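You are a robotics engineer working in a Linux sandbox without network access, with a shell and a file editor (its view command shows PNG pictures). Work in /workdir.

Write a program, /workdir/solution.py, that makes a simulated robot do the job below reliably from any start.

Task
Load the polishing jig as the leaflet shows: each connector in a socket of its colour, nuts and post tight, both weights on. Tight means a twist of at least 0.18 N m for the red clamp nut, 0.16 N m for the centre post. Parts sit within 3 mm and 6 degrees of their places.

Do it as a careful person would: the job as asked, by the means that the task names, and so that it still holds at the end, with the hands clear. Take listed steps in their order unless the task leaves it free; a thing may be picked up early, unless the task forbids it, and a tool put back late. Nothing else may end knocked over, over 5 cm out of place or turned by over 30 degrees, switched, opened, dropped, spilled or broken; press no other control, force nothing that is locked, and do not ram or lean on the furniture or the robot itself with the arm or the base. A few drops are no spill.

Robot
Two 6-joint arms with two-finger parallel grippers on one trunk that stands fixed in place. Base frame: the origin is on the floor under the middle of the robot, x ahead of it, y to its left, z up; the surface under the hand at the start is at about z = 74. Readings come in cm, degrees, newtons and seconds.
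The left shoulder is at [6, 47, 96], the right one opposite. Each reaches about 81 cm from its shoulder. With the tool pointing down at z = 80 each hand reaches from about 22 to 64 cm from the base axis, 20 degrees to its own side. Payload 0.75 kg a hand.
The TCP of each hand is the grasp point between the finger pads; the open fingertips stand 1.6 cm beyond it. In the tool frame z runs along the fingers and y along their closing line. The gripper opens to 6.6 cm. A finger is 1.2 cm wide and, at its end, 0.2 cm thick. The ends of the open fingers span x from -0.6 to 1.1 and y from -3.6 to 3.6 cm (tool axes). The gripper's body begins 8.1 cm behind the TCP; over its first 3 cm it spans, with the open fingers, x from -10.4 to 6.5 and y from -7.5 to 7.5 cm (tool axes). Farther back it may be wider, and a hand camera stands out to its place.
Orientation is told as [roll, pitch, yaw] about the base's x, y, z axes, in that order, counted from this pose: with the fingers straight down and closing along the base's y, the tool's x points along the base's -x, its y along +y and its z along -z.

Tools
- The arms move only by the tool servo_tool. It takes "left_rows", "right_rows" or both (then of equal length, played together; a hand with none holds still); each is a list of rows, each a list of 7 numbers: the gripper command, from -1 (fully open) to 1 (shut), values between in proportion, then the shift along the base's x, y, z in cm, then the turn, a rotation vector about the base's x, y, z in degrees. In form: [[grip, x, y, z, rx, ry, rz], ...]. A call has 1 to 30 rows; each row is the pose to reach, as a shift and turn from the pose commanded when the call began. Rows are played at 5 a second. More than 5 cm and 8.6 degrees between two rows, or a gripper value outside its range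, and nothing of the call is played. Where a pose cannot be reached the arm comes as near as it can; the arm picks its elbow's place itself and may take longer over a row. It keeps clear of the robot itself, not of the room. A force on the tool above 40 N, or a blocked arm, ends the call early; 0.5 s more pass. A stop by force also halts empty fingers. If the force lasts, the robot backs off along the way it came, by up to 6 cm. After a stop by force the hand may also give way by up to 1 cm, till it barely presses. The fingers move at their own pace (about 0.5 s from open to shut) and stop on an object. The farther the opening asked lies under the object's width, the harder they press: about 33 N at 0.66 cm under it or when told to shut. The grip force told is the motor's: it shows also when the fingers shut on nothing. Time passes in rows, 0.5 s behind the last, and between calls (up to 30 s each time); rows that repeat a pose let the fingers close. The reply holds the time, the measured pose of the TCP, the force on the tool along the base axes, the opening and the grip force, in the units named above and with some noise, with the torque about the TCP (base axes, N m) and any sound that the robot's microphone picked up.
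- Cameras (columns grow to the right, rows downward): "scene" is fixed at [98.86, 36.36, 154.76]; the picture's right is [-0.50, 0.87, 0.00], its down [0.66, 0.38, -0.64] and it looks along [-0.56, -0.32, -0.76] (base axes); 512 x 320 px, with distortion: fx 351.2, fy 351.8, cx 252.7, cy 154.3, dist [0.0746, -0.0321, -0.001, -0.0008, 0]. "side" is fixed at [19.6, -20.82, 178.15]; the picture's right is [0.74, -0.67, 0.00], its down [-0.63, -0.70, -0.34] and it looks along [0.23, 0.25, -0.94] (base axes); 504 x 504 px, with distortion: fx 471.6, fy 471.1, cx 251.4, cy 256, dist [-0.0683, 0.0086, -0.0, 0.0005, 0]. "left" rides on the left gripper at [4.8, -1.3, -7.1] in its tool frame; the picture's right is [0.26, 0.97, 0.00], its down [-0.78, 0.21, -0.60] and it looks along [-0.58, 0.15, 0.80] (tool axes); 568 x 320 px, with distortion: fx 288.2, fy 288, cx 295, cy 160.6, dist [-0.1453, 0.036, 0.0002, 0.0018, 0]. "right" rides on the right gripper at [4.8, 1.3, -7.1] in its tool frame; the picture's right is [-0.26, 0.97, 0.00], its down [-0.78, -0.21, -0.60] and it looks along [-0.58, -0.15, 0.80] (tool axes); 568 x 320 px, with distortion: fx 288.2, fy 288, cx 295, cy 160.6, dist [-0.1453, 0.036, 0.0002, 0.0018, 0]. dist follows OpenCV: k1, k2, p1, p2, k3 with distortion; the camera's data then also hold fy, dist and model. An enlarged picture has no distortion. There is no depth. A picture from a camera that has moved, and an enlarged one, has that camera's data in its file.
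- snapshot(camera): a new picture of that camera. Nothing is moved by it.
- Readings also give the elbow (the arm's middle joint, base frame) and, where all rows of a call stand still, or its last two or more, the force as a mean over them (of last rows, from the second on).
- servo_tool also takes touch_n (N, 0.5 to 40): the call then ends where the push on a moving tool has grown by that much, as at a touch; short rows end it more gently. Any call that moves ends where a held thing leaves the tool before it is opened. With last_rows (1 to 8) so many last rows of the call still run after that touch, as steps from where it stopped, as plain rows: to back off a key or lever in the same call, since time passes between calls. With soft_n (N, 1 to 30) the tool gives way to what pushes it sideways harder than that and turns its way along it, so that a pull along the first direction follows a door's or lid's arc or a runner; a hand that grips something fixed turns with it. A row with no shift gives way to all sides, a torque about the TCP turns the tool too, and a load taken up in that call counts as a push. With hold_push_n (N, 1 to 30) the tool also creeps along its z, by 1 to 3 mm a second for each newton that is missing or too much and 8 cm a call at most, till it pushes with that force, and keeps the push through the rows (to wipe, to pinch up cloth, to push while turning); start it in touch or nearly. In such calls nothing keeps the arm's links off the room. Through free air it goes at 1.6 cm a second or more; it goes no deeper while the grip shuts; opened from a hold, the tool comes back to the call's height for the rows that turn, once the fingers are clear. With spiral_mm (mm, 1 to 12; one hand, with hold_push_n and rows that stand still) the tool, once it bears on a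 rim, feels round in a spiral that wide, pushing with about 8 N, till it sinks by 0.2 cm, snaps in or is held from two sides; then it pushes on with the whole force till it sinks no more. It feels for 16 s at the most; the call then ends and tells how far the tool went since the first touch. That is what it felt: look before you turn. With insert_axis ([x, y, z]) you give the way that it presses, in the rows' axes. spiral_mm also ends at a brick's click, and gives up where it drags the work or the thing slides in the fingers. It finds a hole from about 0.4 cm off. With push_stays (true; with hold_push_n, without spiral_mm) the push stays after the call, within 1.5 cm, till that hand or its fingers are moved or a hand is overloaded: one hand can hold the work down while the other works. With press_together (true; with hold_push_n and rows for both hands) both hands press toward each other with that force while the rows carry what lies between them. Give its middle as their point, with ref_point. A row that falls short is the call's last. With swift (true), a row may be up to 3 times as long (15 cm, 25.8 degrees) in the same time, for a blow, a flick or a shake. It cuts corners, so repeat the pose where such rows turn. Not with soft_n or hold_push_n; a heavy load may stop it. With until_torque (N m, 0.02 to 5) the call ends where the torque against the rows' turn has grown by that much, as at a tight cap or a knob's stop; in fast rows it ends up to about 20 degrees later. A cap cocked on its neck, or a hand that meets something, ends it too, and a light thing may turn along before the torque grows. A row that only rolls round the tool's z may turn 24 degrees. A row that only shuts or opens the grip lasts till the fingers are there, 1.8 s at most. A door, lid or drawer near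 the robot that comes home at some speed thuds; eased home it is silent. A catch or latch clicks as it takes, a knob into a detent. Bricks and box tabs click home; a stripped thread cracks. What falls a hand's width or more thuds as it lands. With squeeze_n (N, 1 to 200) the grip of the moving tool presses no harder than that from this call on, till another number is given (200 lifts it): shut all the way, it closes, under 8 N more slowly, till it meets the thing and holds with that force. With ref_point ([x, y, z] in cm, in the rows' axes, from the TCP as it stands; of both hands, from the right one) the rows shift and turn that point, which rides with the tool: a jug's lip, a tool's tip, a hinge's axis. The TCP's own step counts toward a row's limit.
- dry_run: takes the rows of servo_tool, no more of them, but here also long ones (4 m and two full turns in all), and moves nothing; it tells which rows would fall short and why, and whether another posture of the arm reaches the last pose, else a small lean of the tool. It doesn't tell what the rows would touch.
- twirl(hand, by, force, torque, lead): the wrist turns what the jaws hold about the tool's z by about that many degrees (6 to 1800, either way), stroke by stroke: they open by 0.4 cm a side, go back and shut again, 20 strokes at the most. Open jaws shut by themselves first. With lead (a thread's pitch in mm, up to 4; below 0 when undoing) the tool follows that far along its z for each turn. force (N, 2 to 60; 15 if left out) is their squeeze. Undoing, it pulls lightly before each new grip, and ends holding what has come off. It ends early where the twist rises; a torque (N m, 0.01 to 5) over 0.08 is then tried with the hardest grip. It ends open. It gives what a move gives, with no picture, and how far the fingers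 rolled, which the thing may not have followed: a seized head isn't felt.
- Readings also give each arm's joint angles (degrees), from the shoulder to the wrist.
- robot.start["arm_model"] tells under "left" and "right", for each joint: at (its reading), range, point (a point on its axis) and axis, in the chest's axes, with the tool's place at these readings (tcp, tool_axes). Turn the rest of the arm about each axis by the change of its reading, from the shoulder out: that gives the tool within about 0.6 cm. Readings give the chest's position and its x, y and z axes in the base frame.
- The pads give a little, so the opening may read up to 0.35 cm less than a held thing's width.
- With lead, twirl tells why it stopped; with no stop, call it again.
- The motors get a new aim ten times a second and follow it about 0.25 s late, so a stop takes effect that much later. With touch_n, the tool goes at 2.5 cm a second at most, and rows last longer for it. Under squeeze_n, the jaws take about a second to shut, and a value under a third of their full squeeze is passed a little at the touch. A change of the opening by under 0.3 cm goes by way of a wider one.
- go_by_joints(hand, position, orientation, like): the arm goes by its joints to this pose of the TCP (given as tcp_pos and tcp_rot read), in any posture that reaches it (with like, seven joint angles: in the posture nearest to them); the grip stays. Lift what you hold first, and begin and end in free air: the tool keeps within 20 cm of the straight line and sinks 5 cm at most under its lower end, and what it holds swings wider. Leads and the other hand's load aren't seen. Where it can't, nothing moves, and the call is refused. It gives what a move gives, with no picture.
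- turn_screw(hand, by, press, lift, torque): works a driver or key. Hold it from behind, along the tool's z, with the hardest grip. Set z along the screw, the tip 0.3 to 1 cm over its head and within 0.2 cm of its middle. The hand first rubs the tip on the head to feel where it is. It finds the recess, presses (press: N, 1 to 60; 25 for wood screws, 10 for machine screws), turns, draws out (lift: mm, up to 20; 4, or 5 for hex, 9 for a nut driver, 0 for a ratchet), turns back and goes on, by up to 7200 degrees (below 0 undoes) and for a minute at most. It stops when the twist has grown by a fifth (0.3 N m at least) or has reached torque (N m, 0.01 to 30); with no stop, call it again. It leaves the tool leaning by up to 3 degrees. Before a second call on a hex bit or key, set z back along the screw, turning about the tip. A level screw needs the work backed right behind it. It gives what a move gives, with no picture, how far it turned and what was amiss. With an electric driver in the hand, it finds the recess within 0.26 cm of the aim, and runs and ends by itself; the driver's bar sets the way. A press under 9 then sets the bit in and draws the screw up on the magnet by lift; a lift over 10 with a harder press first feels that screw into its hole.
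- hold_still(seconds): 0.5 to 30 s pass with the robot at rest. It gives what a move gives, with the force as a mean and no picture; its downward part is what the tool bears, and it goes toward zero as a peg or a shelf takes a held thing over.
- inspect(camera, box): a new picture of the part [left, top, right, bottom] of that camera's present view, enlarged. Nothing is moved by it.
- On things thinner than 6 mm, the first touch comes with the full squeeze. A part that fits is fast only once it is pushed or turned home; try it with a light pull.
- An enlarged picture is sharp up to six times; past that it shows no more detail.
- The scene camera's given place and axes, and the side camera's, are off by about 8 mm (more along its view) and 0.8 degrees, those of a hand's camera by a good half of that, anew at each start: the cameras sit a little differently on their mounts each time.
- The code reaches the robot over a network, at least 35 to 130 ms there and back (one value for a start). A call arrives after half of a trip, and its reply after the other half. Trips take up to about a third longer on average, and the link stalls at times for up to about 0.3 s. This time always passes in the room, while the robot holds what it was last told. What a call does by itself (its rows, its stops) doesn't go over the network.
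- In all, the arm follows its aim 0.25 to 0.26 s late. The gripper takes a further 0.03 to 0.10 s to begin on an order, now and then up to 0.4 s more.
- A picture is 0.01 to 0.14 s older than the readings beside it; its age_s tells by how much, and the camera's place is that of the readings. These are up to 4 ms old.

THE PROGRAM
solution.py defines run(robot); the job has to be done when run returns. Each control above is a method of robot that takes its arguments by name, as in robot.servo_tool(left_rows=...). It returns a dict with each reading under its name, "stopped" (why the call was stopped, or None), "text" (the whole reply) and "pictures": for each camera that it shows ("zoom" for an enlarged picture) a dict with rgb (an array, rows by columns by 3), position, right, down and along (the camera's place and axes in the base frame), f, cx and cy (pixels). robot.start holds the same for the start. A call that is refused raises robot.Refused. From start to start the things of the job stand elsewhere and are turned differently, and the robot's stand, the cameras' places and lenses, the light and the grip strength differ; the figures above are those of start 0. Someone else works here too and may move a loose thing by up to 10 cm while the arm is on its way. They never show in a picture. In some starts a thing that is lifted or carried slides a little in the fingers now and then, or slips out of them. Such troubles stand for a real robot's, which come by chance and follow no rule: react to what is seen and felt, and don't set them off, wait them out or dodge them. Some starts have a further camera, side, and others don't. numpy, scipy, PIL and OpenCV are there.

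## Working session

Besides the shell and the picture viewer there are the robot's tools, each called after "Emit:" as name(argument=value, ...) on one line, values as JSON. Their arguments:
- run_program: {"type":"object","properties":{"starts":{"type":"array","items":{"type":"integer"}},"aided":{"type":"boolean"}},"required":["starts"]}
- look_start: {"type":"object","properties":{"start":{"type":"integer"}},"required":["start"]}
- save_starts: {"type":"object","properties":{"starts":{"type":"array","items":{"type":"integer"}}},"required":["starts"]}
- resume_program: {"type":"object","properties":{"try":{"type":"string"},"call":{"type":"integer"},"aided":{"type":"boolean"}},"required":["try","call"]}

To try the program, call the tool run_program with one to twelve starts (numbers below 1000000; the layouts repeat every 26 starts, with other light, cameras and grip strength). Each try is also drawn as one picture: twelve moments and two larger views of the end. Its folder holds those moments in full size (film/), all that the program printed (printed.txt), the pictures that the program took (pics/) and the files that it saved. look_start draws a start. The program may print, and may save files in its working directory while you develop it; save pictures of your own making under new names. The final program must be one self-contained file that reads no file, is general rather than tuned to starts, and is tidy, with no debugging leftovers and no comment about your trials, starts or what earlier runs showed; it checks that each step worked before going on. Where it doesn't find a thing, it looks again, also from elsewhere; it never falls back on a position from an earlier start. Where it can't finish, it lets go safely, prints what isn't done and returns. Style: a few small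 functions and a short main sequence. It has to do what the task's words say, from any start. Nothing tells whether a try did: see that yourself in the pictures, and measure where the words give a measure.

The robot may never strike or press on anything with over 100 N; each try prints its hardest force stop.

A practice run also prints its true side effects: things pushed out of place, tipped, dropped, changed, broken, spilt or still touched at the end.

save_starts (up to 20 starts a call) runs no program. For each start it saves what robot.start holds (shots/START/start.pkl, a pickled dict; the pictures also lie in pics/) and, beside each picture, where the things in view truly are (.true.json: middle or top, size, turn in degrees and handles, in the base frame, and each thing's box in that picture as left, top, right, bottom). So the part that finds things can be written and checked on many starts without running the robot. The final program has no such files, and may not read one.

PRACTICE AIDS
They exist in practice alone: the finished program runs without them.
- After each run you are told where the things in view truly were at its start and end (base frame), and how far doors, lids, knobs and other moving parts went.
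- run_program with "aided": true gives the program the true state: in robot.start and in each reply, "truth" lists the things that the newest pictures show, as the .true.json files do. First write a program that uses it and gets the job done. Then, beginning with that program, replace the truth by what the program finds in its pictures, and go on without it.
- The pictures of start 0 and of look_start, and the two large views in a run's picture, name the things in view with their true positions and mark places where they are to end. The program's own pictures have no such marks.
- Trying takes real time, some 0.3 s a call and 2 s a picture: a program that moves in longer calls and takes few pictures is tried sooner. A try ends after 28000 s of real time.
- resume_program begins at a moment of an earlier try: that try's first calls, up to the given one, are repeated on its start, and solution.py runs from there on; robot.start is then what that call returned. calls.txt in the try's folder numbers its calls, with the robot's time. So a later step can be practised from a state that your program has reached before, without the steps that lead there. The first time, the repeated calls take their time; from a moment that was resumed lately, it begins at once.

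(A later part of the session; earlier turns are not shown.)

```bash
cd /workdir; cat src/c_vision.py src/d_arm.py
```

```text
# ---------------------------------------------------------------- pictures

SHADE = 0.5


class View:
    """An undistorted picture with the pose of its camera (x right, y down, z along)."""

    def __init__(self, picture, T=None):
        self.rgb = picture["rgb"].astype(np.float32) / 255
        self.f, self.centre = picture["f"], np.array([picture["cx"], picture["cy"]])
        self.size = np.array(self.rgb.shape[1::-1])
        self.T = camera_pose(picture) if T is None else T
        self.blurs = {}

    def project(self, points):
        local = carry(inv(self.T), points)
        return self.centre + self.f * local[..., :2] / np.maximum(local[..., 2:], 0.1)

    def rays(self, pixels):
        flat = (np.asarray(pixels, float) - self.centre) / self.f
        return np.concatenate([flat, np.ones_like(flat[..., :1])], axis=-1) @ self.T[:3, :3].T

    def on_level(self, pixels, z):
        rays = self.rays(pixels)
        return self.T[:3, 3] + rays * ((z - self.T[2, 3]) / np.minimum(rays[..., 2:], -1e-3))

    def holds(self, pixels, margin=3):
        return ((pixels > margin) & (pixels < self.size - 1 - margin)).all(axis=-1)

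    def colours(self, pixels, blur):
        """Colours at a two-dimensional array of pixels."""
        if blur not in self.blurs:
            self.blurs[blur] = cv2.GaussianBlur(self.rgb, (0, 0), blur)
        return cv2.remap(self.blurs[blur], pixels.astype(np.float32), None, cv2.INTER_LINEAR,
                         borderMode=cv2.BORDER_REPLICATE)


def camera_pose(picture):
    T = pose(picture["position"])
    T[:3, :3] = Rotation.from_matrix(np.c_[picture["right"], picture["down"], picture["along"]]).as_matrix()
    return T


def render(view, things, pixels):
    """Depth, expected colour and index of the thing (-1 for the table) at these pixels."""
    rays, eye = view.rays(pixels), view.T[:3, 3]
    depth, colour, which = np.full(len(rays), np.inf), np.tile(GREEN, (len(rays), 1)), np.full(len(rays), -1)
    for index, thing in enumerate(things):
        shape, T = thing.shape, thing.T
        middle, radius = carry(T, (shape.low + shape.high) / 2), norm(shape.high - shape.low) / 2
        near = np.flatnonzero(norm(np.cross(unit(rays), middle - eye)) < radius)
        if len(near):
            far, plane = shape.cast(carry(inv(T), eye), rays[near] @ T[:3, :3])
            front = far < depth[near]
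            near, plane = near[front], plane[front]
            light = 0.55 + 0.45 * np.clip(shape.planes[plane, :3] @ T[2, :3], -0.4, 1)
            depth[near], colour[near], which[near] = far[front], shape.colours[plane] * light[:, None], index
    return depth, colour, which


class Edges:
    """The edge points of a shape at T that a view should show, and the step in colour expected across each."""

    def __init__(self, view, shape, T, others, most=500):
        found = shape.contour(carry(inv(T), view.T[:3, 3]))
        world = carry(T, found[:, :3])
        pixels = view.project(world)
        tangent = view.project(world + 0.01 * found[:, 3:6] @ T[:3, :3].T) - pixels
        depth = carry(inv(view.T), world)[:, 2]
        keep = np.flatnonzero(view.holds(pixels) & (depth > 2) & (norm(tangent) * depth / view.f > 0.002))
        if len(keep) > 3 * most:
            keep = keep[np.linspace(0, len(keep) - 1, 3 * most).astype(int)]
        bodies = [Thing(shape, T), *others]
        keep = keep[render(view, bodies, pixels[keep])[0] > depth[keep] - 0.08]
        normal = unit(tangent[keep]) @ [[0, 1], [-1, 0]]
        reach = np.maximum(1.5, 0.05 * view.f / depth[keep])[:, None]
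        sides = [render(view, bodies, pixels[keep] + side * reach * normal) for side in (-1, 1)]
        step = sides[1][1] - sides[0][1]
        drawn = found[keep, 6] > 0
        good = (drawn | ~(norm(step) < 0.04)) & np.all([(s[2] < 1) | (s[0] > depth[keep]) for s in sides], axis=0)
        self.blind = (drawn | np.isnan(step[:, 0]))[good]
        before, after = (np.nan_to_num(side[1][good]) for side in sides)
        self.steps = np.stack([unit(after - before), 0.85 * unit(after - SHADE * before),
                               0.85 * unit(SHADE * after - before)], axis=-1).astype(np.float32)
        self.outward = ((sides[0][2] == 0) * 1.0 - (sides[1][2] == 0))[good]
        self.view, self.ray = view, T[:3, 3] - view.T[:3, 3]
        self.pixels, self.normal = pixels[keep[good]], normal[good]
        self.moves = self.jacobian(world[keep[good]], T[:3, 3])

    def jacobian(self, points, origin):
        """How far each point moves in the picture (right, down) for a small step of the pose."""
        local, axes = carry(inv(self.view.T), points), self.view.T[:3, :3].T
        by_shift = (axes[:2] - (local[:, :2] / local[:, 2:])[:, :, None] * axes[2]) * (self.view.f / local[:, 2:, None])
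        return np.concatenate([by_shift, np.radians(np.cross((points - origin)[:, None], by_shift))], axis=2)

    def match(self, steps, some=slice(None)):
        """How well steps in colour (point, sample, channel) agree with the expected ones."""
        size = np.sqrt(np.einsum("psc,psc->ps", steps, steps)) + 1e-6
        along = np.maximum((steps @ self.steps[some]).max(axis=-1), 0)
        return np.where(self.blind[some, None], 0.7 * size, along * along / size)

    def seek(self, reach):
        """Find, so many pixels along each point's normal at most, the likeliest edge: its offset and strength."""
        stride = max(reach / 10, 0.5)
        offsets = np.arange(-12, 13) * stride
        line = self.pixels[:, None] + offsets[:, None] * self.normal[:, None]
        aside = 1.2 * (self.normal @ [[0, 1], [-1, 0]])[:, None]
        colours = sum(self.view.colours(line + k * aside, max(0.7, round(stride * 0.7, 1))) for k in (-1, 0, 1)) / 3
        score = self.match(colours[:, 4:] - colours[:, :-4])
        peak = (score[:, 1:-1] >= score[:, :-2]) & (score[:, 1:-1] >= score[:, 2:])
        best = (peak * np.sqrt(score[:, 1:-1]) * np.exp(-0.7 * (offsets[3:-3] / reach) ** 2)).argmax(axis=1)
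        a, b, c = (score[np.arange(len(score)), best + k] for k in range(3))
        shift = np.clip(0.5 * (a - c) / np.minimum(a - 2 * b + c, -1e-6), -0.5, 0.5)
        self.reach, self.offset, self.strength = reach, offsets[best + 3] + shift * stride, b * peak.any(axis=1)
        self.slopes = np.einsum("pi,pik->pk", self.normal, self.moves)

    def vote(self, step, width):
        """The normal equations of the edges that agree with a step, allowing that blur swells or shrinks an outline."""
        trust = np.clip(self.strength / 0.08 - 0.2, 0, 1) * min(1, 60 / len(self.offset)) / (0.15 + self.reach / 8) ** 2
        weight = trust / (1 + ((self.offset - self.slopes @ step) / (width * max(self.reach, 2.5))) ** 2) ** 2
        columns = np.c_[self.slopes, self.offset, self.outward]
        sums = columns.T * weight @ columns
        sums -= np.outer(sums[7], sums[7]) / (sums[7, 7] + 4)
        return sums[:6, :6], sums[:6, 6]

    def found(self, step):
        """Which points lie on an edge after a step."""
        close = max(1.2, 0.03 * self.view.f / norm(self.ray))
        return (np.abs(self.offset - self.slopes @ step) < close) & (self.strength > 0.025)


class Fit:
    """A shape's pose T as some views show it, the doubt that is left, and the share of its edges found (score)."""

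    def __init__(self, views, shape, guess, doubt, others=(), start=None, reaches=(12, 8, 5, 3, 2)):
        self.T, self.score, self.count = guess if start is None else start, 0.0, 0
        prior = inv(doubt + 1e-8 * np.eye(6))
        for reach in reaches:
            seen = [Edges(view, shape, self.T, others) for view in views]
            seen = [edges for edges in seen if len(edges.pixels) >= 12]
            if not seen:
                self.score = 0.0
                return
            scales = np.array([edges.view.f / norm(edges.ray) for edges in seen])
            for edges, scale in zip(seen, scales / scales.max()):
                edges.seek(max(2, reach * scale))
            step, pull = np.zeros(6), prior @ gap(guess, self.T)
            for width in (1, 0.7, 0.5, 0.35, 0.3, 0.3):
                info, push = map(sum, zip(*(edges.vote(step, width) for edges in seen)))
                step = np.linalg.solve(info + prior, push + pull)
            found = np.concatenate([edges.found(step) for edges in seen])
            self.T, self.doubt, self.count, self.score = nudge(self.T, step), inv(info + prior), len(found), found.mean()


def search(view, shape, guess, doubt, others=(), keep=3):
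    """Poses within the doubt about a guess at which the picture looks most like the shape."""
    edges = Edges(view, shape, guess, others, 200)
    if len(edges.pixels) < 12:
        return []
    some = np.linspace(0, len(edges.pixels) - 1, 110).astype(int)
    root = np.linalg.cholesky(doubt + 1e-8 * np.eye(6))
    pixels, moves, normal = edges.pixels[some], edges.moves[some] @ root, edges.normal[some, None]
    _, sizes, axes = np.linalg.svd(moves.reshape(-1, 6) / np.sqrt(len(some)), full_matrices=False)
    rng = np.random.default_rng(0)
    tries = np.r_[np.zeros((1, 6)), rng.normal(size=(2500, 6))]
    for width in np.clip(sizes[0] / 4, 2, min(12, max(2, np.ptp(pixels, axis=0).min() / 6))) * np.array([1, .7, .5]):
        at = pixels[:, None] + (moves @ tries.T).transpose(0, 2, 1)
        sides = [view.colours(at + k * max(width, 1.5) * normal, round(max(width * 0.6, 0.7), 1)) for k in (-1, 1)]
        score = np.sqrt(np.minimum(edges.match(sides[1] - sides[0], some), 0.4)).mean(axis=0)
        best = tries[np.argsort(0.002 * (tries ** 2).sum(axis=1) - score)[:40]]
        scatter = rng.normal(size=(1200, 6)) * np.minimum(0.7 * width / (sizes + 1e-6), 0.6)
        tries = np.r_[best, np.repeat(best, 30, axis=0) + scatter @ axes]
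    chosen = []
    for one in best:
        if all(norm((one - other) @ axes.T * sizes) > 6 for other in chosen):
            chosen.append(one)
    return [nudge(guess, root @ one) for one in chosen[:keep]]


def find(views, shape, guess, doubt, others=(), enough=0.85, loose=None):
    """The best fit of a shape within the doubt about a guess; with more doubt (loose) if that fits far better."""
    best = Fit(views, shape, guess, doubt, others)
    for view in views:
        for start in search(view, shape, guess, doubt, others) if best.score < enough else ():
            fit = Fit(views, shape, guess, doubt, others, start, (8, 5, 3, 2))
            if fit.score * np.sqrt(fit.count) > best.score * np.sqrt(best.count):
                best = fit
    if loose is not None and best.score < 0.78:
        wide = find(views, shape, guess, doubt + loose, others)
        if wide.score > best.score + 0.1:
            return wide
    return best


# ---------------------------------------------------------------- the arms

class Trouble(Exception):
    """A step did not work."""


DOWN = np.diag([-1.0, 1, -1, 1])
RANGES = np.array([(-120, 120), (-50, 69.3), (14, 160), (-150, 150), (13, 115), (-168, 168)])
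SETS = np.array(list(product((0, 1), repeat=6)))
JITTER = np.array([0.07, 0.17, 0.17, 0.03, 0.03, 0.03])

# How far the aim must lead each joint that moves down (first row) or up its range: a fixed part,
# and a part for each cm that the tool sinks with a degree of that joint, with more for a heavy load.
LAGS = np.array([[-0.15, -0.11, -0.68, -0.1, -0.15, -0.16], [0.15, 0.47, -0.02, 0.1, 0.15, 0.16]])
SAGS = np.array([[0, 2.75, 0, 1.3, 0.65, 0], [0, 0.87, 0, 1.3, 0.65, 0]])
LOAD_SAGS = np.array([[0, 0.35, 0.35, 0, 0, 0], [0, 0.1, 0.1, 0, 0, 0]])


class Linkage:
    """An arm's geometry. Its errors are six joint offsets, two link lengths, the tool's pose and the foot's."""

    SIGMAS = np.array([1.0, 1.0, 1.0, 2, 2, 2, 0.2, 0.2, 0.12, 0.12, 0.2, 0.3, 0.7, 0.3, 4, 4, 0.4, 0.5, 0.5, 4])

    def __init__(self, side, errors=np.zeros(20)):
        self.errors, self.offsets = errors, errors[:6]
        self.signs = np.array([side, 1, 1, side, 1, side])
        self.upper, self.fore = np.array([5.955, 0, 30 + errors[6]]), 30 + errors[7]
        self.hand = pose((0, 0, 19.97)) @ pose(errors[8:11], errors[11:14])
        self.foot = pose(errors[14:17] + (6, -47 * side, 96), errors[17:])

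    def frames(self, joints):
        """The forearm's frame at the wrist, and the tool's."""
        q = np.moveaxis((joints + self.offsets) * self.signs, -1, 0)
        elbow = self.foot @ spin(2, q[0]) @ spin(1, q[1]) @ pose(self.upper) @ spin(1, q[2])
        wrist = elbow @ pose((0, 0, self.fore)) @ spin(2, q[3])
        return wrist, wrist @ spin(1, q[4]) @ spin(2, q[5]) @ self.hand

    def tool(self, joints):
        return self.frames(joints)[1]

    def joints(self, tool):
        """Joint angles for tool poses; a pose out of reach gives an elbow angle outside its range."""
        T = inv(self.foot) @ tool @ inv(self.hand)
        x, y, z = np.moveaxis(T[..., :3, 3], -1, 0)
        upper, crank = norm(self.upper), np.arctan2(self.upper[0], self.upper[2])
        stretch = (x * x + y * y + z * z - upper ** 2 - self.fore ** 2) / (2 * upper * self.fore)
        bend = np.arccos(np.clip(stretch, -1, 1))
        rise = np.arctan2(np.hypot(x, y), z) - np.arctan2(self.fore * np.sin(bend), upper + self.fore * np.cos(bend))
        waist, shoulder, elbow = np.degrees([np.arctan2(y, x), rise - crank, bend + crank])
        M = spin(1, -shoulder - elbow) @ spin(2, -waist) @ T
        wrist = np.degrees([np.arctan2(M[..., 1, 2], M[..., 0, 2]), np.arccos(np.clip(M[..., 2, 2], -1, 1)),
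                            np.arctan2(M[..., 2, 1], -M[..., 2, 0])])
        return np.stack([waist, shoulder, elbow, *wrist], axis=-1) * self.signs - self.offsets

    def room(self, tool):
        """How many degrees the joint nearest to a limit has left at these poses."""
        q = self.joints(tool)
        return np.minimum(q - RANGES[:, 0], RANGES[:, 1] - q).min(axis=-1)


class Arm:
    """One arm: what it is told (aim, and as a pose sent), what it reads (joints), and where its tool truly is."""

    def __init__(self, robot, name):
        self.robot, self.name, self.side = robot, name, 1 if name == "right" else -1
        self.told, self.true = Linkage(self.side), Linkage(self.side)
        self.palm = palm_shape(self.side)
        self.heading, self.grip, self.held = np.zeros(6, int), -1.0, None
        self.read(robot.start)
        self.aim, self.sent = self.joints, self.told.tool(self.joints)

    def read(self, reply):
        T = pose(reply[self.name + "_tcp_pos"])
        T[:3, :3] = Rotation.from_euler("xyz", reply[self.name + "_tcp_rot"], degrees=True).as_matrix()
        self.joints, self.opening = self.told.joints(T @ DOWN), reply[self.name + "_opening"]
        self.reply = reply

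    def order(self, control, **arguments):
        try:
            self.read(getattr(self.robot, control)(**arguments))
        except self.robot.Refused as refusal:
            raise Trouble(f"a move was refused ({refusal})") from None

    @property
    def tool(self):
        return self.true.tool(self.joints)

    def swing(self, joints):
        """Go by the joints, through free air; afterwards the aim is known for sure."""
        T = self.told.tool(joints)
        angles = Rotation.from_matrix((T @ DOWN)[:3, :3]).as_euler("xyz", degrees=True)
        self.order("go_by_joints", hand=self.name, position=T[:3, 3].tolist(), orientation=angles.tolist(),
                   like=np.insert(joints, 2, 0).tolist())
        self.aim, self.sent = joints, T

    def play(self, aims):
        """Send joint aims as rows, rounded as the robot takes them, with more between any two that lie far apart."""
        aims, rows = [np.clip(aim, RANGES[:, 0] - 0.6, RANGES[:, 1] + 0.6) for aim in aims], []
        for a, b in zip([self.aim, *aims], aims):
            step = gap(self.told.tool(b), self.told.tool(a))
            count = int(max(norm(step[:3]) / 4.2, norm(step[3:]) / 7.5, np.abs(b - a).max() / 12)) + 1
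            rows += list(np.linspace(a, b, count + 1)[1:])
        while rows:
            steps = gap(self.told.tool(np.array(rows[:30])), self.sent).round(2)
            count = np.append(norm(steps[:, 3:]) > 75, True).argmax()
            self.order("servo_tool", **{self.name + "_rows": np.insert(steps[:count], 0, self.grip, axis=1).tolist()})
            self.aim, self.sent, rows = rows[count - 1], nudge(self.sent, steps[count - 1]), rows[count:]
            if self.reply["stopped"]:
                self.aim, self.sent = self.joints, self.told.tool(self.joints)
                raise Trouble("the arm was " + self.reply["stopped"])

    def lag(self, joints, heading):
        """How far the aim must lead each joint to keep it moving down (0) or up (1) its range."""
        heights = self.told.tool(joints + 0.1 * np.eye(7, 6))[:, 2, 3]
        heavy = bool(self.held) and self.held.kind in ("post", "weight")
        return (LAGS + (SAGS + heavy * LOAD_SAGS) * (heights[:6] - heights[6]) / 0.1)[heading, range(6)]

    def follow(self, path):
        """Move through joint angles, one row each, with the aim leading by what friction holds back."""
        aims, last = [], self.joints
        for joints in path:
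            moving = np.abs(joints - last) > 0.1
            self.heading = np.where(moving, joints > last, self.heading)
            last = np.where(moving, joints, last)
            aims.append(joints + self.lag(joints, self.heading))
        self.play(aims)

    def trim(self, goal, point, slack, pressing=False):
        """One small move toward a tool pose, by only those joints whose jitter is worth it. Tells if any was."""
        here = self.tool @ point
        moves = gap(self.true.tool(self.joints + 0.01 * np.eye(6)) @ point, here).T / 0.01 / slack[:, None]
        miss = gap(goal @ point, here) / slack
        sets = SETS[SETS[:, 1] >= pressing]
        A = moves * sets[:, None]
        steps = np.linalg.solve(A.transpose(0, 2, 1) @ A + 0.05 * np.eye(6), (miss @ A)[..., None])
        best = (norm((A @ steps)[..., 0] - miss) ** 2 + sets @ (norm(moves.T) * JITTER) ** 2).argmin()
        used, target = sets[best] > 0, self.joints + steps[best, :, 0]
        if not used.any():
            return False
        self.heading = np.where(used, target > self.joints, self.heading)
        lead, back = self.lag(target, self.heading), self.lag(target, 1 - self.heading)
        aim = target + np.where(used, lead, (lead + back) / 2)
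        left = (0.3, 0.08, 0) if np.abs(aim - self.aim).max() > 0.8 else (0,)
        self.play([aim + (self.aim - aim) * share for share in left])
        return True

    def drift(self):
        """How the tool moves for each degree of the shoulder."""
        return gap(self.true.tool(self.joints + 0.1 * np.eye(6)[1]), self.tool)[:3] / 0.1

    def tap(self, depth):
        """Sink by the shoulder alone, which leaves the other joints stuck, so deep or till something is met."""
        top, least, self.heading[1] = self.tool[2, 3], 0.55, 1
        step = np.eye(6)[1] * 0.15 / -self.drift()[2]
        start = np.where(step > 0, self.joints + self.lag(self.joints, self.heading), self.aim)
        for k in range(1, 14):
            self.play([start + k * step])
            sunk = top - self.tool[2, 3]
            behind = 0.15 * k - sunk
            least = min(least, behind) if sunk > 0.06 else least
            if sunk > depth or behind > least + 0.22:
                return
```

```bash
cd /workdir; cat src/e_eye.py src/f_plan.py src/g_move.py
```

```text
# ---------------------------------------------------------------- looking

class Camera:
    """Takes enlarged pictures of whatever lies around given points."""

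    def __init__(self, robot, name):
        self.robot, self.name = robot, name
        first = robot.start["pictures"][name]
        self.lens = np.array([[first["f"], 0, first["cx"]], [0, first.get("fy", first["f"]), first["cy"]], [0, 0, 1]])
        self.dist, self.size = np.array(first.get("dist", np.zeros(5)), float), np.array(first["rgb"].shape[1::-1])
        self.T = camera_pose(first)

    def pixels(self, points, T):
        local = carry(inv(T), points)
        flat = np.clip(local[:, :2] / np.maximum(local[:, 2:], 0.5), -1.3, 1.3)
        return cv2.projectPoints(np.insert(flat, 2, 1, axis=1), np.zeros(3), np.zeros(3), self.lens, self.dist)[0][:, 0]

    def shows(self, points, T):
        """The share of the points that a picture from the camera pose T would hold."""
        pixels = self.pixels(points, T)
        return ((pixels > 8) & (pixels < self.size - 8)).all(axis=1).mean()

    def take(self, T, points=None, margin=0.0):
        """A picture of the points, with a margin in cm, or of everything."""
        low, high = np.zeros(2), self.size
        if points is not None:
            pixels = self.pixels(points, T)
            border = margin * self.lens[0, 0] / norm(points.mean(axis=0) - T[:3, 3])
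            low = np.clip(pixels.min(axis=0) - border, 0, self.size - 40)
            high = np.clip(pixels.max(axis=0) + border, low + 40, self.size)
        return self.robot.inspect(camera=self.name, box=[int(n) for n in (*low, *high)])["pictures"]["zoom"]


class Onlooker(Camera):
    """The fixed scene camera. It takes its bearings from the jig in each picture."""

    def __init__(self, robot):
        super().__init__(robot, "scene")
        self.doubt = spread(1.5, 1.5, 0.7, 0.8, 0.8, 2.5)

    def view(self, points, margin=0.0):
        return View(self.take(self.T, points, margin), self.T)

    def body(self):
        return []

    def unsure(self, T):
        return spread(0.3, 0.3, 0.3, 0.5, 0.5, 0.5)

    def views(self, jig, points, things):
        """A new picture of the jig and some points, in a list that is empty if the jig was not made out."""
        view = self.view(np.r_[points, carry(jig.T, jig.shape.edges[:, :3])], 0.3 + 2 * self.doubt[0, 0] ** 0.5)
        fit = find([view], jig.shape, jig.T, self.doubt, [thing for thing in things if thing is not jig], 0.8)
        if fit.score < 0.6 or fit.count < 100:
            return []
        view.T = self.T = jig.T @ inv(fit.T) @ self.T
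        self.doubt = spread(0.15, 0.15, 0.1, 0.2, 0.2, 0.6)
        return [view]


class Hand(Arm):
    """An arm with its camera, which teaches it its own errors."""

    def __init__(self, robot, name, onlooker):
        super().__init__(robot, name)
        self.camera, self.onlooker = Camera(robot, name), onlooker
        self.mount = self.told_mount = inv(self.tool) @ self.camera.T
        self.mounts, self.lessons = [self.told_mount], []
        self.doubt = spread(*Linkage.SIGMAS)
        self.hold, self.width = np.eye(4), 0.0

    def view(self, points=None, margin=0.0):
        """A new picture. The camera's given pose tells the joints of that moment."""
        picture = self.camera.take(self.tool @ self.mount, points, margin)
        self.camera.T = camera_pose(picture)
        self.mounts.append(inv(self.told.tool(self.joints)) @ self.camera.T)
        self.told_mount = nudge(self.told_mount, np.median(gap(np.array(self.mounts), self.told_mount), axis=0))
        self.joints = self.told.joints(self.camera.T @ inv(self.told_mount))
        return View(picture, self.tool @ self.mount)

    def body(self):
        """The fingers, their load and the palm, as things that may hide or hit others."""
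        load = [Thing(self.held.shape, self.tool @ self.hold)] if self.held else []
        return [Thing(jaws(round(self.opening, 2)), self.tool), *load, Thing(self.palm, self.tool)]

    def find_mount(self):
        """Where the camera truly sits, from how it sees the open fingers. Tells whether they were found."""
        shape, tool = jaws(round(self.opening, 2)), self.tool
        view = self.view(carry(tool, shape.edges[:, :3]), 1.5)
        swing = lever(tool[:3, 3] - view.T[:3, 3])
        fit = find([view], shape, self.tool, swing @ spread(0.5, 0.5, 0.6, 0.5, 0.5, 0.5) @ swing.T, enough=1)
        if fit.score > 0.92:
            self.mount = inv(fit.T) @ view.T
        return fit.score > 0.92

    def unsure(self, T):
        """The doubt that the linkage's errors leave about a thing that is seen at T."""
        moved = np.array([Linkage(self.side, self.true.errors + e).tool(self.joints) for e in 0.01 * np.eye(20)])
        slopes = lever(T[:3, 3] - self.tool[:3, 3]) @ gap(moved, self.tool).T / 0.01
        return 2 * slopes @ self.doubt @ slopes.T + spread(0.06, 0.06, 0.06, 0.15, 0.15, 0.15)

    def sight(self, thing, doubt, things, loose=None, views=()):
        """Fit a thing, whose pose has that doubt, to a new picture and any further views."""
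        view = self.view(carry(thing.T, thing.shape.edges[:, :3]), 0.7 + 2.5 * np.sqrt(doubt.diagonal()[:3].max()))
        others = [other for other in self.body() + things if other not in (thing, self.held)]
        return find([view, *views], thing.shape, thing.T, doubt, others, loose=loose)

    def spot(self, thing, doubt, things, loose=None):
        """Correct a thing's pose from a new picture. Tells whether it was there."""
        fit = self.sight(thing, doubt, things, loose)
        if fit.score > 0.4:
            thing.T = fit.T
        return fit.score > 0.4

    def learn(self, fit, jig):
        """Keep this look at the jig as a lesson."""
        trust = inv(fit.doubt + spread(0.02, 0.02, 0.02, 0.05, 0.05, 0.05))
        self.lessons.append((self.camera.T, inv(self.tool) @ fit.T, trust))
        self.refit(jig)

    def refit(self, jig):
        """Fit the linkage's errors to all lessons."""
        cameras, seen, trust = map(np.array, zip(*self.lessons))
        joints, errors = self.told.joints(cameras @ inv(self.told_mount)), self.true.errors
        prior = inv(spread(*Linkage.SIGMAS))
        for turn in range(5):
            misses = np.array([gap(Linkage(self.side, errors + e).tool(joints) @ seen, jig.T)
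                               for e in 0.01 * np.eye(21, 20)])
            slopes, miss = (misses[:20] - misses[20]) / 0.01, misses[20]
            weights = trust / (1 + (turn > 1) * np.einsum("ni,nij,nj->n", miss, trust, miss) / 25)[:, None, None]
            pull = np.einsum("kni,nij->knj", slopes, weights).reshape(20, -1)
            self.doubt = inv(pull @ slopes.reshape(20, -1).T + prior)
            errors = errors - self.doubt @ (pull @ miss.ravel() + prior @ errors)
        self.true = Linkage(self.side, errors)

    def holds(self):
        """Whether the fingers stand as far apart as the load is wide."""
        return abs(self.opening - self.width + 0.12) < 0.2

    def take(self, part):
        """Count a part as the load, which the shut fingers have centred between them."""
        part.rest_on(None)
        self.held, self.hold = part, inv(self.tool) @ part.T
        self.hold[1, 3] -= carry(self.hold, GRIPS[part.kind].point)[1]

    def slip(self, *sigmas):
        """The doubt about the load's pose if it may have slid along and turned about the fingertips' axes so far."""
        axes = lever(self.tool[:3, :3] @ (self.hold[:3, 3] - TIP)) @ np.kron(np.eye(2), self.tool[:3, :3])
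        return axes @ spread(*sigmas) @ axes.T

    def feel(self, things, jig=None):
        """Correct how the load sits in the fingers from a picture of it, and over the jig from the onlooker's too."""
        part = self.held
        if not self.holds():
            raise Trouble("it slipped out")
        points = carry(self.tool @ self.hold, part.shape.edges[:, :3])
        view, firm = self.view(points, 0.8), self.slip(0.06, 0.04, 0.06, 1.5, 1.5, 1.5)
        part.T, others = self.tool @ self.hold, self.body()[::2] + [thing for thing in things if thing is not part]
        fit = find([view], part.shape, part.T, firm, others, 0.7, self.slip(0.3, 0.1, 0.3, 3, 8, 4))
        if fit.score > 0.45:
            part.T = fit.T
        if jig:
            fit = Fit([view, *self.onlooker.views(jig, points, [*others, part])], part.shape, part.T, firm, others)
            part.T = fit.T if fit.score > 0.45 else part.T
        self.hold = inv(self.tool) @ part.T


# ---------------------------------------------------------------- choosing grasps

AZIMUTHS, SLANTS = np.arange(0, 360, 15), np.arange(-180, 180, 5)
BACK = pose((0, 0, -7))
DETOUR, HOPELESS, GRAZE = 5, 20, -0.15

# One move of a part: who takes it how, and where to. In a rough one, grip and end are those of a mark on the part.
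Leg = namedtuple("Leg", "cost hand part grip end mark", defaults=[None])


class Grips:
    """The ways to hold a kind of part: from any azimuth about its axis, at any slant to it.

    Where the jaws meet a flat side askew, they turn the part square as they shut.
    """

    def __init__(self, height, depth, widths, alike, lying, skews=0):
        self.point, self.lying = UP * height, lying
        self.poses = spin(2, AZIMUTHS)[:, None] @ pose(self.point) @ spin(1, -SLANTS) @ DOWN @ pose(TIP * (-1, 0, 0))
        self.poses = self.poses @ pose(-UP * depth)
        self.widths, self.skews = np.resize(widths, len(AZIMUTHS)), np.resize(skews, len(AZIMUTHS))
        self.spans, self.square = self.widths + 0.05 * np.abs(self.skews), (AZIMUTHS - self.skews) % 360 // 15
        self.turns = np.arange(0, 360, alike)


GRIPS = {"bar": Grips(0.45, 1.2, [1.8, 1.8, 1.8, 1.8, 0, 0, 5.6, 0, 0, 1.8, 1.8, 1.8], 180, 90,
                      [0, 15, 30, 45, 0, 0, 0, 0, 0, -45, -30, -15]),
         "nut": Grips(2.55, 0.8, 2.56, 15, 75), "post": Grips(7.3, 0.8, 2.96, 15, 85),
         "weight": Grips(0.7, 0.9, 4.78, 15, 90), **{colour: Grips(3.4, 1.15, 0.53, 180, 90) for colour in PLASTIC},
         "pinch": Grips(0.5, 1.1, 5.3, 15, 90), "hook": Grips(0.3, 0.9, 0.01, 15, 90)}


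def gape(width):
    """The opening with which the fingers go round a part."""
    return round(min(width + 1.3, OPEN), 2)


def clearance(shape, poses, things):
    """How far a shape stays from the things at each of these poses."""
    least, skin, back = np.full(len(poses), 9.0), carry(poses, shape.skin), inv(poses)
    low, high = skin.min(axis=(0, 1)) - 2, skin.max(axis=(0, 1)) + 2
    for thing in things:
        points = carry(thing.T, thing.shape.skin)
        if (points.min(axis=0) < high).all() and (points.max(axis=0) > low).all():
            least = np.minimum(least, thing.shape.clearance(carry(inv(thing.T), skin)).min(axis=1))
            points = points[((points > low) & (points < high)).all(axis=1)]
            least = np.minimum(least, shape.clearance(carry(back, points)).min(axis=1, initial=9))
    return least


def height_of(shape, poses):
    """How high a shape's lowest point lies above the table."""
    return (poses[..., 2, :3] @ shape.skin.T).min(axis=-1) + poses[..., 2, 3] - TABLE


def tools_for(part, T):
    """The tool's pose for every grasp on a part at T, with the fingertips kept off what it rests on."""
    tools = T @ GRIPS[part.kind].poses
    tips = carry(tools, TIP + [(-0.51, 0, 0), (0.51, 0, 0)])[..., 2].min(axis=-1) - TABLE
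    tools[..., 2, 3] += np.clip(height_of(part.shape, T) + 0.17 - tips, 0, 0.9)
    return tools


def elbow_room(hand, tools, span, others):
    """How free the fingers and the palm are at these tool poses and on the way there, in the fingers' measure."""
    free = np.full(len(tools), 9.0)
    for shape, back in ((jaws(gape(span)), 0), (hand.palm, 0), (jaws(round(span, 2)), 0), (jaws(gape(span)), 2),
                        (hand.palm, 6)):
        able = free > GRAZE
        if able.any():
            poses = tools[able] @ pose(-UP * back)
            least = clearance(shape, poses, others)
            if shape is hand.palm:
                least = np.minimum(least, height_of(shape, poses)) - 0.5
                least = np.minimum(least / 3, least)
            free[able] = np.where(height_of(shape, poses) > 0.05, np.minimum(free[able], least), GRAZE)
    return free


def grasp_costs(hand, part, T, others):
    """How awkward each grasp on a part at T is for a hand: infinite where it cannot be done."""
    grips, tools = GRIPS[part.kind], tools_for(part, raised(T, max(0, -height_of(part.shape, T))))
    costs = np.full(tools.shape[:2], np.inf)
    for span in np.unique(grips.spans[grips.spans > 0]):
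        able = (tools[..., 2, 2] < -0.2) & (np.abs(tools[..., 2, 1]) < 0.2) & (grips.spans == span)[:, None]
        able[able] = hand.true.room(tools[able]) > 1
        if able.any():
            some = tools[able]
            room = np.min([hand.true.room(poses) for poses in (some, raised(some, 4), some @ BACK)], axis=0)
            free, elbow = elbow_room(hand, some, span, others), hand.true.joints(some)[:, 2]
            cost = 3 * np.exp(-room / 7) + 2 * np.exp((30 - elbow) / 12) + 5 * np.exp(-free / 0.17) + 3 * some[:, 2, 2]
            costs[able] = np.where((room > 0.5) & (free > GRAZE), cost + 3 + (span > 5), np.inf)
    return costs + (np.abs(SLANTS - 50) > 45) + np.abs(grips.skews)[:, None] / 15


def placings(hands, part, T, others, turns):
    """The poses of a part at T, turned about its axis, with the costs [pose, hand, azimuth, slant] of holding it."""
    costs = np.array([grasp_costs(hand, part, T, others) for hand in hands], np.float32)
    return T @ spin(2, turns), np.array([np.roll(costs, -turn // 15, axis=1) for turn in turns])


def free_spots(part, others, count):
    """Places on the table that both hands reach well, with more room about them for a taller part."""
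    spots = np.array(list(product(np.arange(29, 52, 1.5), np.arange(-30, 30, 1.5), [TABLE])))
    taken = cKDTree(np.concatenate([carry(thing.T, thing.shape.skin)[:, :2] for thing in others if thing is not STAND]))
    room = np.minimum(taken.query(spots[:, :2])[0], max(7, part.shape.high[2]))
    room[np.any([t.shape.clearance(carry(inv(t.T), spots + 0.3 * UP)) < 0 for t in others], axis=0)] = 0
    chosen = []
    for k in np.argsort(0.4 * np.abs(spots[:, 1]) + 0.6 * np.abs(spots[:, 0] - 36) - 2.5 * room):
        if room[k] > 3 and len(chosen) < count and all(norm(spots[k] - other) > 7 for other in chosen):
            chosen.append(spots[k])
    return chosen


def resting(part, spot, heading, tilt):
    """The pose of a part that touches the table at that tilt, with its grip over the spot."""
    T = pose(spot) @ spin(2, heading) @ spin(1, tilt) @ pose(-GRIPS[part.kind].point)
    return raised(T, -height_of(part.shape, T))


def stopovers(hands, part, others):
    """Poses in which to set a part down on the table, the costs of doing so, and those of taking it up again."""
    lying, tilt = GRIPS[part.kind].lying, tilt_of(part.T)
    ways = [(spot, 0, 0, 0) for spot in free_spots(part, others, 5)]
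    if tilt > 45 and part.kind not in ("bar", "weight"):
        ways += [(spot, heading, lying + 28 * (tilt > 120), lying)
                 for spot, *_ in ways[:3] for heading in range(0, 360, 30)]
    found = []
    for spot, heading, let_go, rest in ways:
        poses, put = placings(hands, part, resting(part, spot, heading, let_go), others, AZIMUTHS)
        take = put if rest == let_go else placings(hands, part, resting(part, spot, heading, rest), others, AZIMUTHS)[1]
        found.append((poses, put[:, :, GRIPS[part.kind].square], take))
    return [np.concatenate(column) for column in zip(*found)]


def plan(hands, part, seat, things, stops=(0, 3)):
    """The next leg of a part's cheapest way to its seat, with so few to so many stopovers."""
    grips, others = GRIPS[part.kind], [thing for thing in things if thing is not part]
    ends, last = placings(hands, part, seat.T, others, grips.turns)
    last = np.max([np.roll(last, k, axis=2) for k in range(4 if seat.threaded else 1)], axis=0)
    costs = last = last[:, :, grips.square]
    if stops[1]:
        poses, put, take = stopovers(hands, part, others)
        ends = np.r_[ends, poses]
        for _ in range(stops[1]):
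            onward = (take + costs.min(axis=0)).min(axis=(1, 2, 3), keepdims=True)
            costs = np.r_[last, put + onward + DETOUR]
    total = costs + [grasp_costs(hand, part, part.T, others) for hand in hands]
    total[:len(last) * stops[0]] = np.inf
    end, hand, *grip = np.unravel_index(total.argmin(), total.shape)
    return Leg(total.min(), hands[hand], part, tuple(grip), ends[end])


def pinches(hands, part, things):
    """Legs that carry a part to a free spot by a pinch at its middle, from whichever side that can be had."""
    x, y, z = carry(part.T, (part.shape.low + part.shape.high) / 2)
    mark = Thing(SHAPES["weight"], pose((x, y, z - 0.4)), "pinch", part)
    ends, put, _ = stopovers(hands, mark, things)
    total = put + [grasp_costs(hand, mark, mark.T, things) for hand in hands]
    end, hand, *grip = np.unravel_index(total.argmin(), total.shape)
    yield Leg(total.min(), hands[hand], part, tuple(grip), raised(ends[end], z - 0.4 - TABLE), mark)


def drags(hands, bar, things):
    """Legs that draw a bar along its length, with the shut fingertips hooked in its leading hole."""
    others = [thing for thing in things if thing is not bar]
    for way, far in product((-1, 1), (3, 5, 7, 9)):
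        path = bar.T @ np.array([pose((way * k, 0, 0.1)) for k in range(1, far + 1)])
        mark = Thing(SHAPES["weight"], bar.T @ pose((1.9 * way, 0, 0.8)), "hook", bar)
        end, after = mark.T @ pose((way * far, 0, 0)), hardship(hands, Thing(bar.shape, path[-1], "bar"), others)
        if after < HOPELESS and clearance(bar.shape, path, others).min() > 0:
            total = np.array([sum(grasp_costs(hand, mark, T, others) for T in (mark.T, end)) for hand in hands])
            hand, *grip = np.unravel_index(total.argmin(), total.shape)
            yield Leg(total.min() + after, hands[hand], bar, tuple(grip), end, mark)


def rough_plan(hands, part, things):
    """The best leg for a part that no proper grasp reaches."""
    flat_bar = part.kind == "bar" and tilt_of(part.T) < 10
    return min(*pinches(hands, part, things), *(drags(hands, part, things) if flat_bar else ()),
               Leg(np.inf, None, part, None, None), key=lambda leg: leg.cost)


def hardship(hands, part, things):
    """The cost of the best grasp on a part, up to a limit."""
    others = [thing for thing in things if thing is not part]
    return min(HOPELESS, *(grasp_costs(hand, part, part.T, others).min() for hand in hands))


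def in_the_way(hands, part, seats, things):
    """Whether a part will be hard to reach when its turn comes, or makes another part or a seat so."""
    turn = max(k for k, seat in enumerate(seats) if seat.kind == part.kind)
    others = [thing for thing in things if thing is not part]
    near = [thing for thing in others + seats[:turn] if thing.kind in GRIPS
            and norm(gap(thing.T, part.T)[:2]) < 5 + 1.3 * part.shape.high[2]]
    return hardship(hands, part, others + seats[:turn]) > max(hardship(hands, part, others) + 2, 5) or any(
        hardship(hands, thing, things) > hardship(hands, thing, others) + 3 for thing in near)


def nearest_stopover(hand, things):
    """A pose in which a hand can leave its load on the table."""
    part, others = hand.held, [thing for thing in things if thing is not hand.held]
    part.T = hand.tool @ hand.hold
    poses, put, _ = stopovers([hand], part, others)
    misfit = norm(gap(GRIPS[part.kind].poses.reshape(-1, 4, 4), inv(hand.hold)))
    return poses[put.reshape(len(poses), -1)[:, misfit.argmin()].argmin()]


# ---------------------------------------------------------------- moving

MIDDLE = np.array([53, 0, TABLE])
FINE = np.array([0.05, 0.05, 0.15, 1.2, 1.2, 1.5])
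ROUTES = sorted(product((0, 2, 4, 7, 10, 14, 19), (0, 12, 25, 40)), key=lambda route: route[0] + 0.3 * route[1])


def eased(count):
    s = np.linspace(0, 1, count + 1)[1:]
    return s * s * (3 - 2 * s)


def ramp(start, end, pace):
    return start + np.outer(eased(int(np.abs(end - start).max() / pace) + 2), end - start)


def leeway(hand, joints, things):
    """How far the hand and its load stay from everything along a path of joint angles."""
    tools = hand.true.tool(joints)
    others = [thing for thing in things if thing is not hand.held]
    bodies = [(piece.shape, tools @ inv(hand.tool) @ piece.T) for piece in hand.body()]
    return min(np.minimum(clearance(shape, poses, others), height_of(shape, poses)).min() - 0.5 * (shape is hand.palm)
               for shape, poses in bodies)


def travel(hand, goal, things):
    """Go through free air to a tool pose, lifted and drawn in as far as the things on the way ask."""
    start, end, found = hand.joints, hand.true.joints(goal), []
    if np.abs(end - start).max() < 1:
        return
    need = min(1.5, leeway(hand, np.array([start, end]), things) + 0.5)
    for lift, draw in ROUTES:
        up, back = np.array([0, -lift, 0, 0, 0, 0]), np.array([0, -0.6, 1, 0, 0, 0]) * draw
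        stops = [start, start + up, start + up + back, end + up + back, end + up, end]
        legs = [ramp(a, b, 4) for a, b in zip(stops, stops[1:]) if np.abs(b - a).max() > 0]
        found.append((leeway(hand, np.concatenate(legs[1:-1] if lift else legs), things), legs))
        if found[-1][0] >= need:
            break
    free, legs = max(found, key=lambda route: route[0])
    if free < 0:
        raise Trouble("the way is blocked")
    hand.follow(np.concatenate(legs))


def glide(hand, goal, pace=1.0):
    """Go straight to a tool pose, so many cm a row."""
    start = hand.tool
    step = gap(goal, start)
    path = np.array([nudge(start, s * step) for s in eased(int(max(norm(step[:3]) / pace, norm(step[3:]) / 4)) + 2)])
    hand.follow(hand.true.joints(path))


def settle(hand, goal, point, slack=FINE):
    """Trim till a point that rides with the tool is where the goal puts it."""
    for _ in range(6):
        if norm(gap(hand.tool @ point, goal @ point) / slack) < 1.6 or not hand.trim(goal, point, slack):
            break


def set_jaws(hand, opening):
    hand.grip = float(np.clip(1 - 2 * opening / OPEN, -1, 1))
    hand.play([hand.aim] * 2)


def parking(hand):
    """A high pose at the arm's own side, swung outward as far as it takes to leave the onlooker's view free."""
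    wrists, tools = hand.told.frames(np.array([(waist, -14, 113, 0, 81, 0) for waist in (0, -30, -55)]))
    aside = norm(np.cross(wrists[:, :3, 3] - MIDDLE, unit(hand.onlooker.T[:3, 3] - MIDDLE)))
    return tools[np.minimum(aside, 15).argmax()]


def park(hands, things):
    for hand in hands:
        if norm(gap(hand.tool, parking(hand))[:3]) > 3:
            travel(hand, parking(hand), things)


def outlook(hand, target, things, turn, slant, far, roll=0, floor=TABLE):
    """A free pose in reach from which the camera sees a target, so many degrees round from the shoulder's side."""
    outward = unit((target - hand.true.foot[:3, 3]) * (1, 1, 0))
    T = spin(2, heading_of(outward) + turn) @ spin(1, -slant) @ DOWN @ spin(2, roll)
    T[:3, 3] = target - carry(T @ hand.mount, (0, -0.2 * far, far))
    T[2, 3] = max(T[2, 3], floor)
    for _ in range(25):
        if hand.true.room(T) < 3:
            T = pose(-outward) @ T
        elif leeway(hand, hand.true.joints(T[None]), things) < 2:
            T = raised(T, 1)
        else:
            return T
    return None
```

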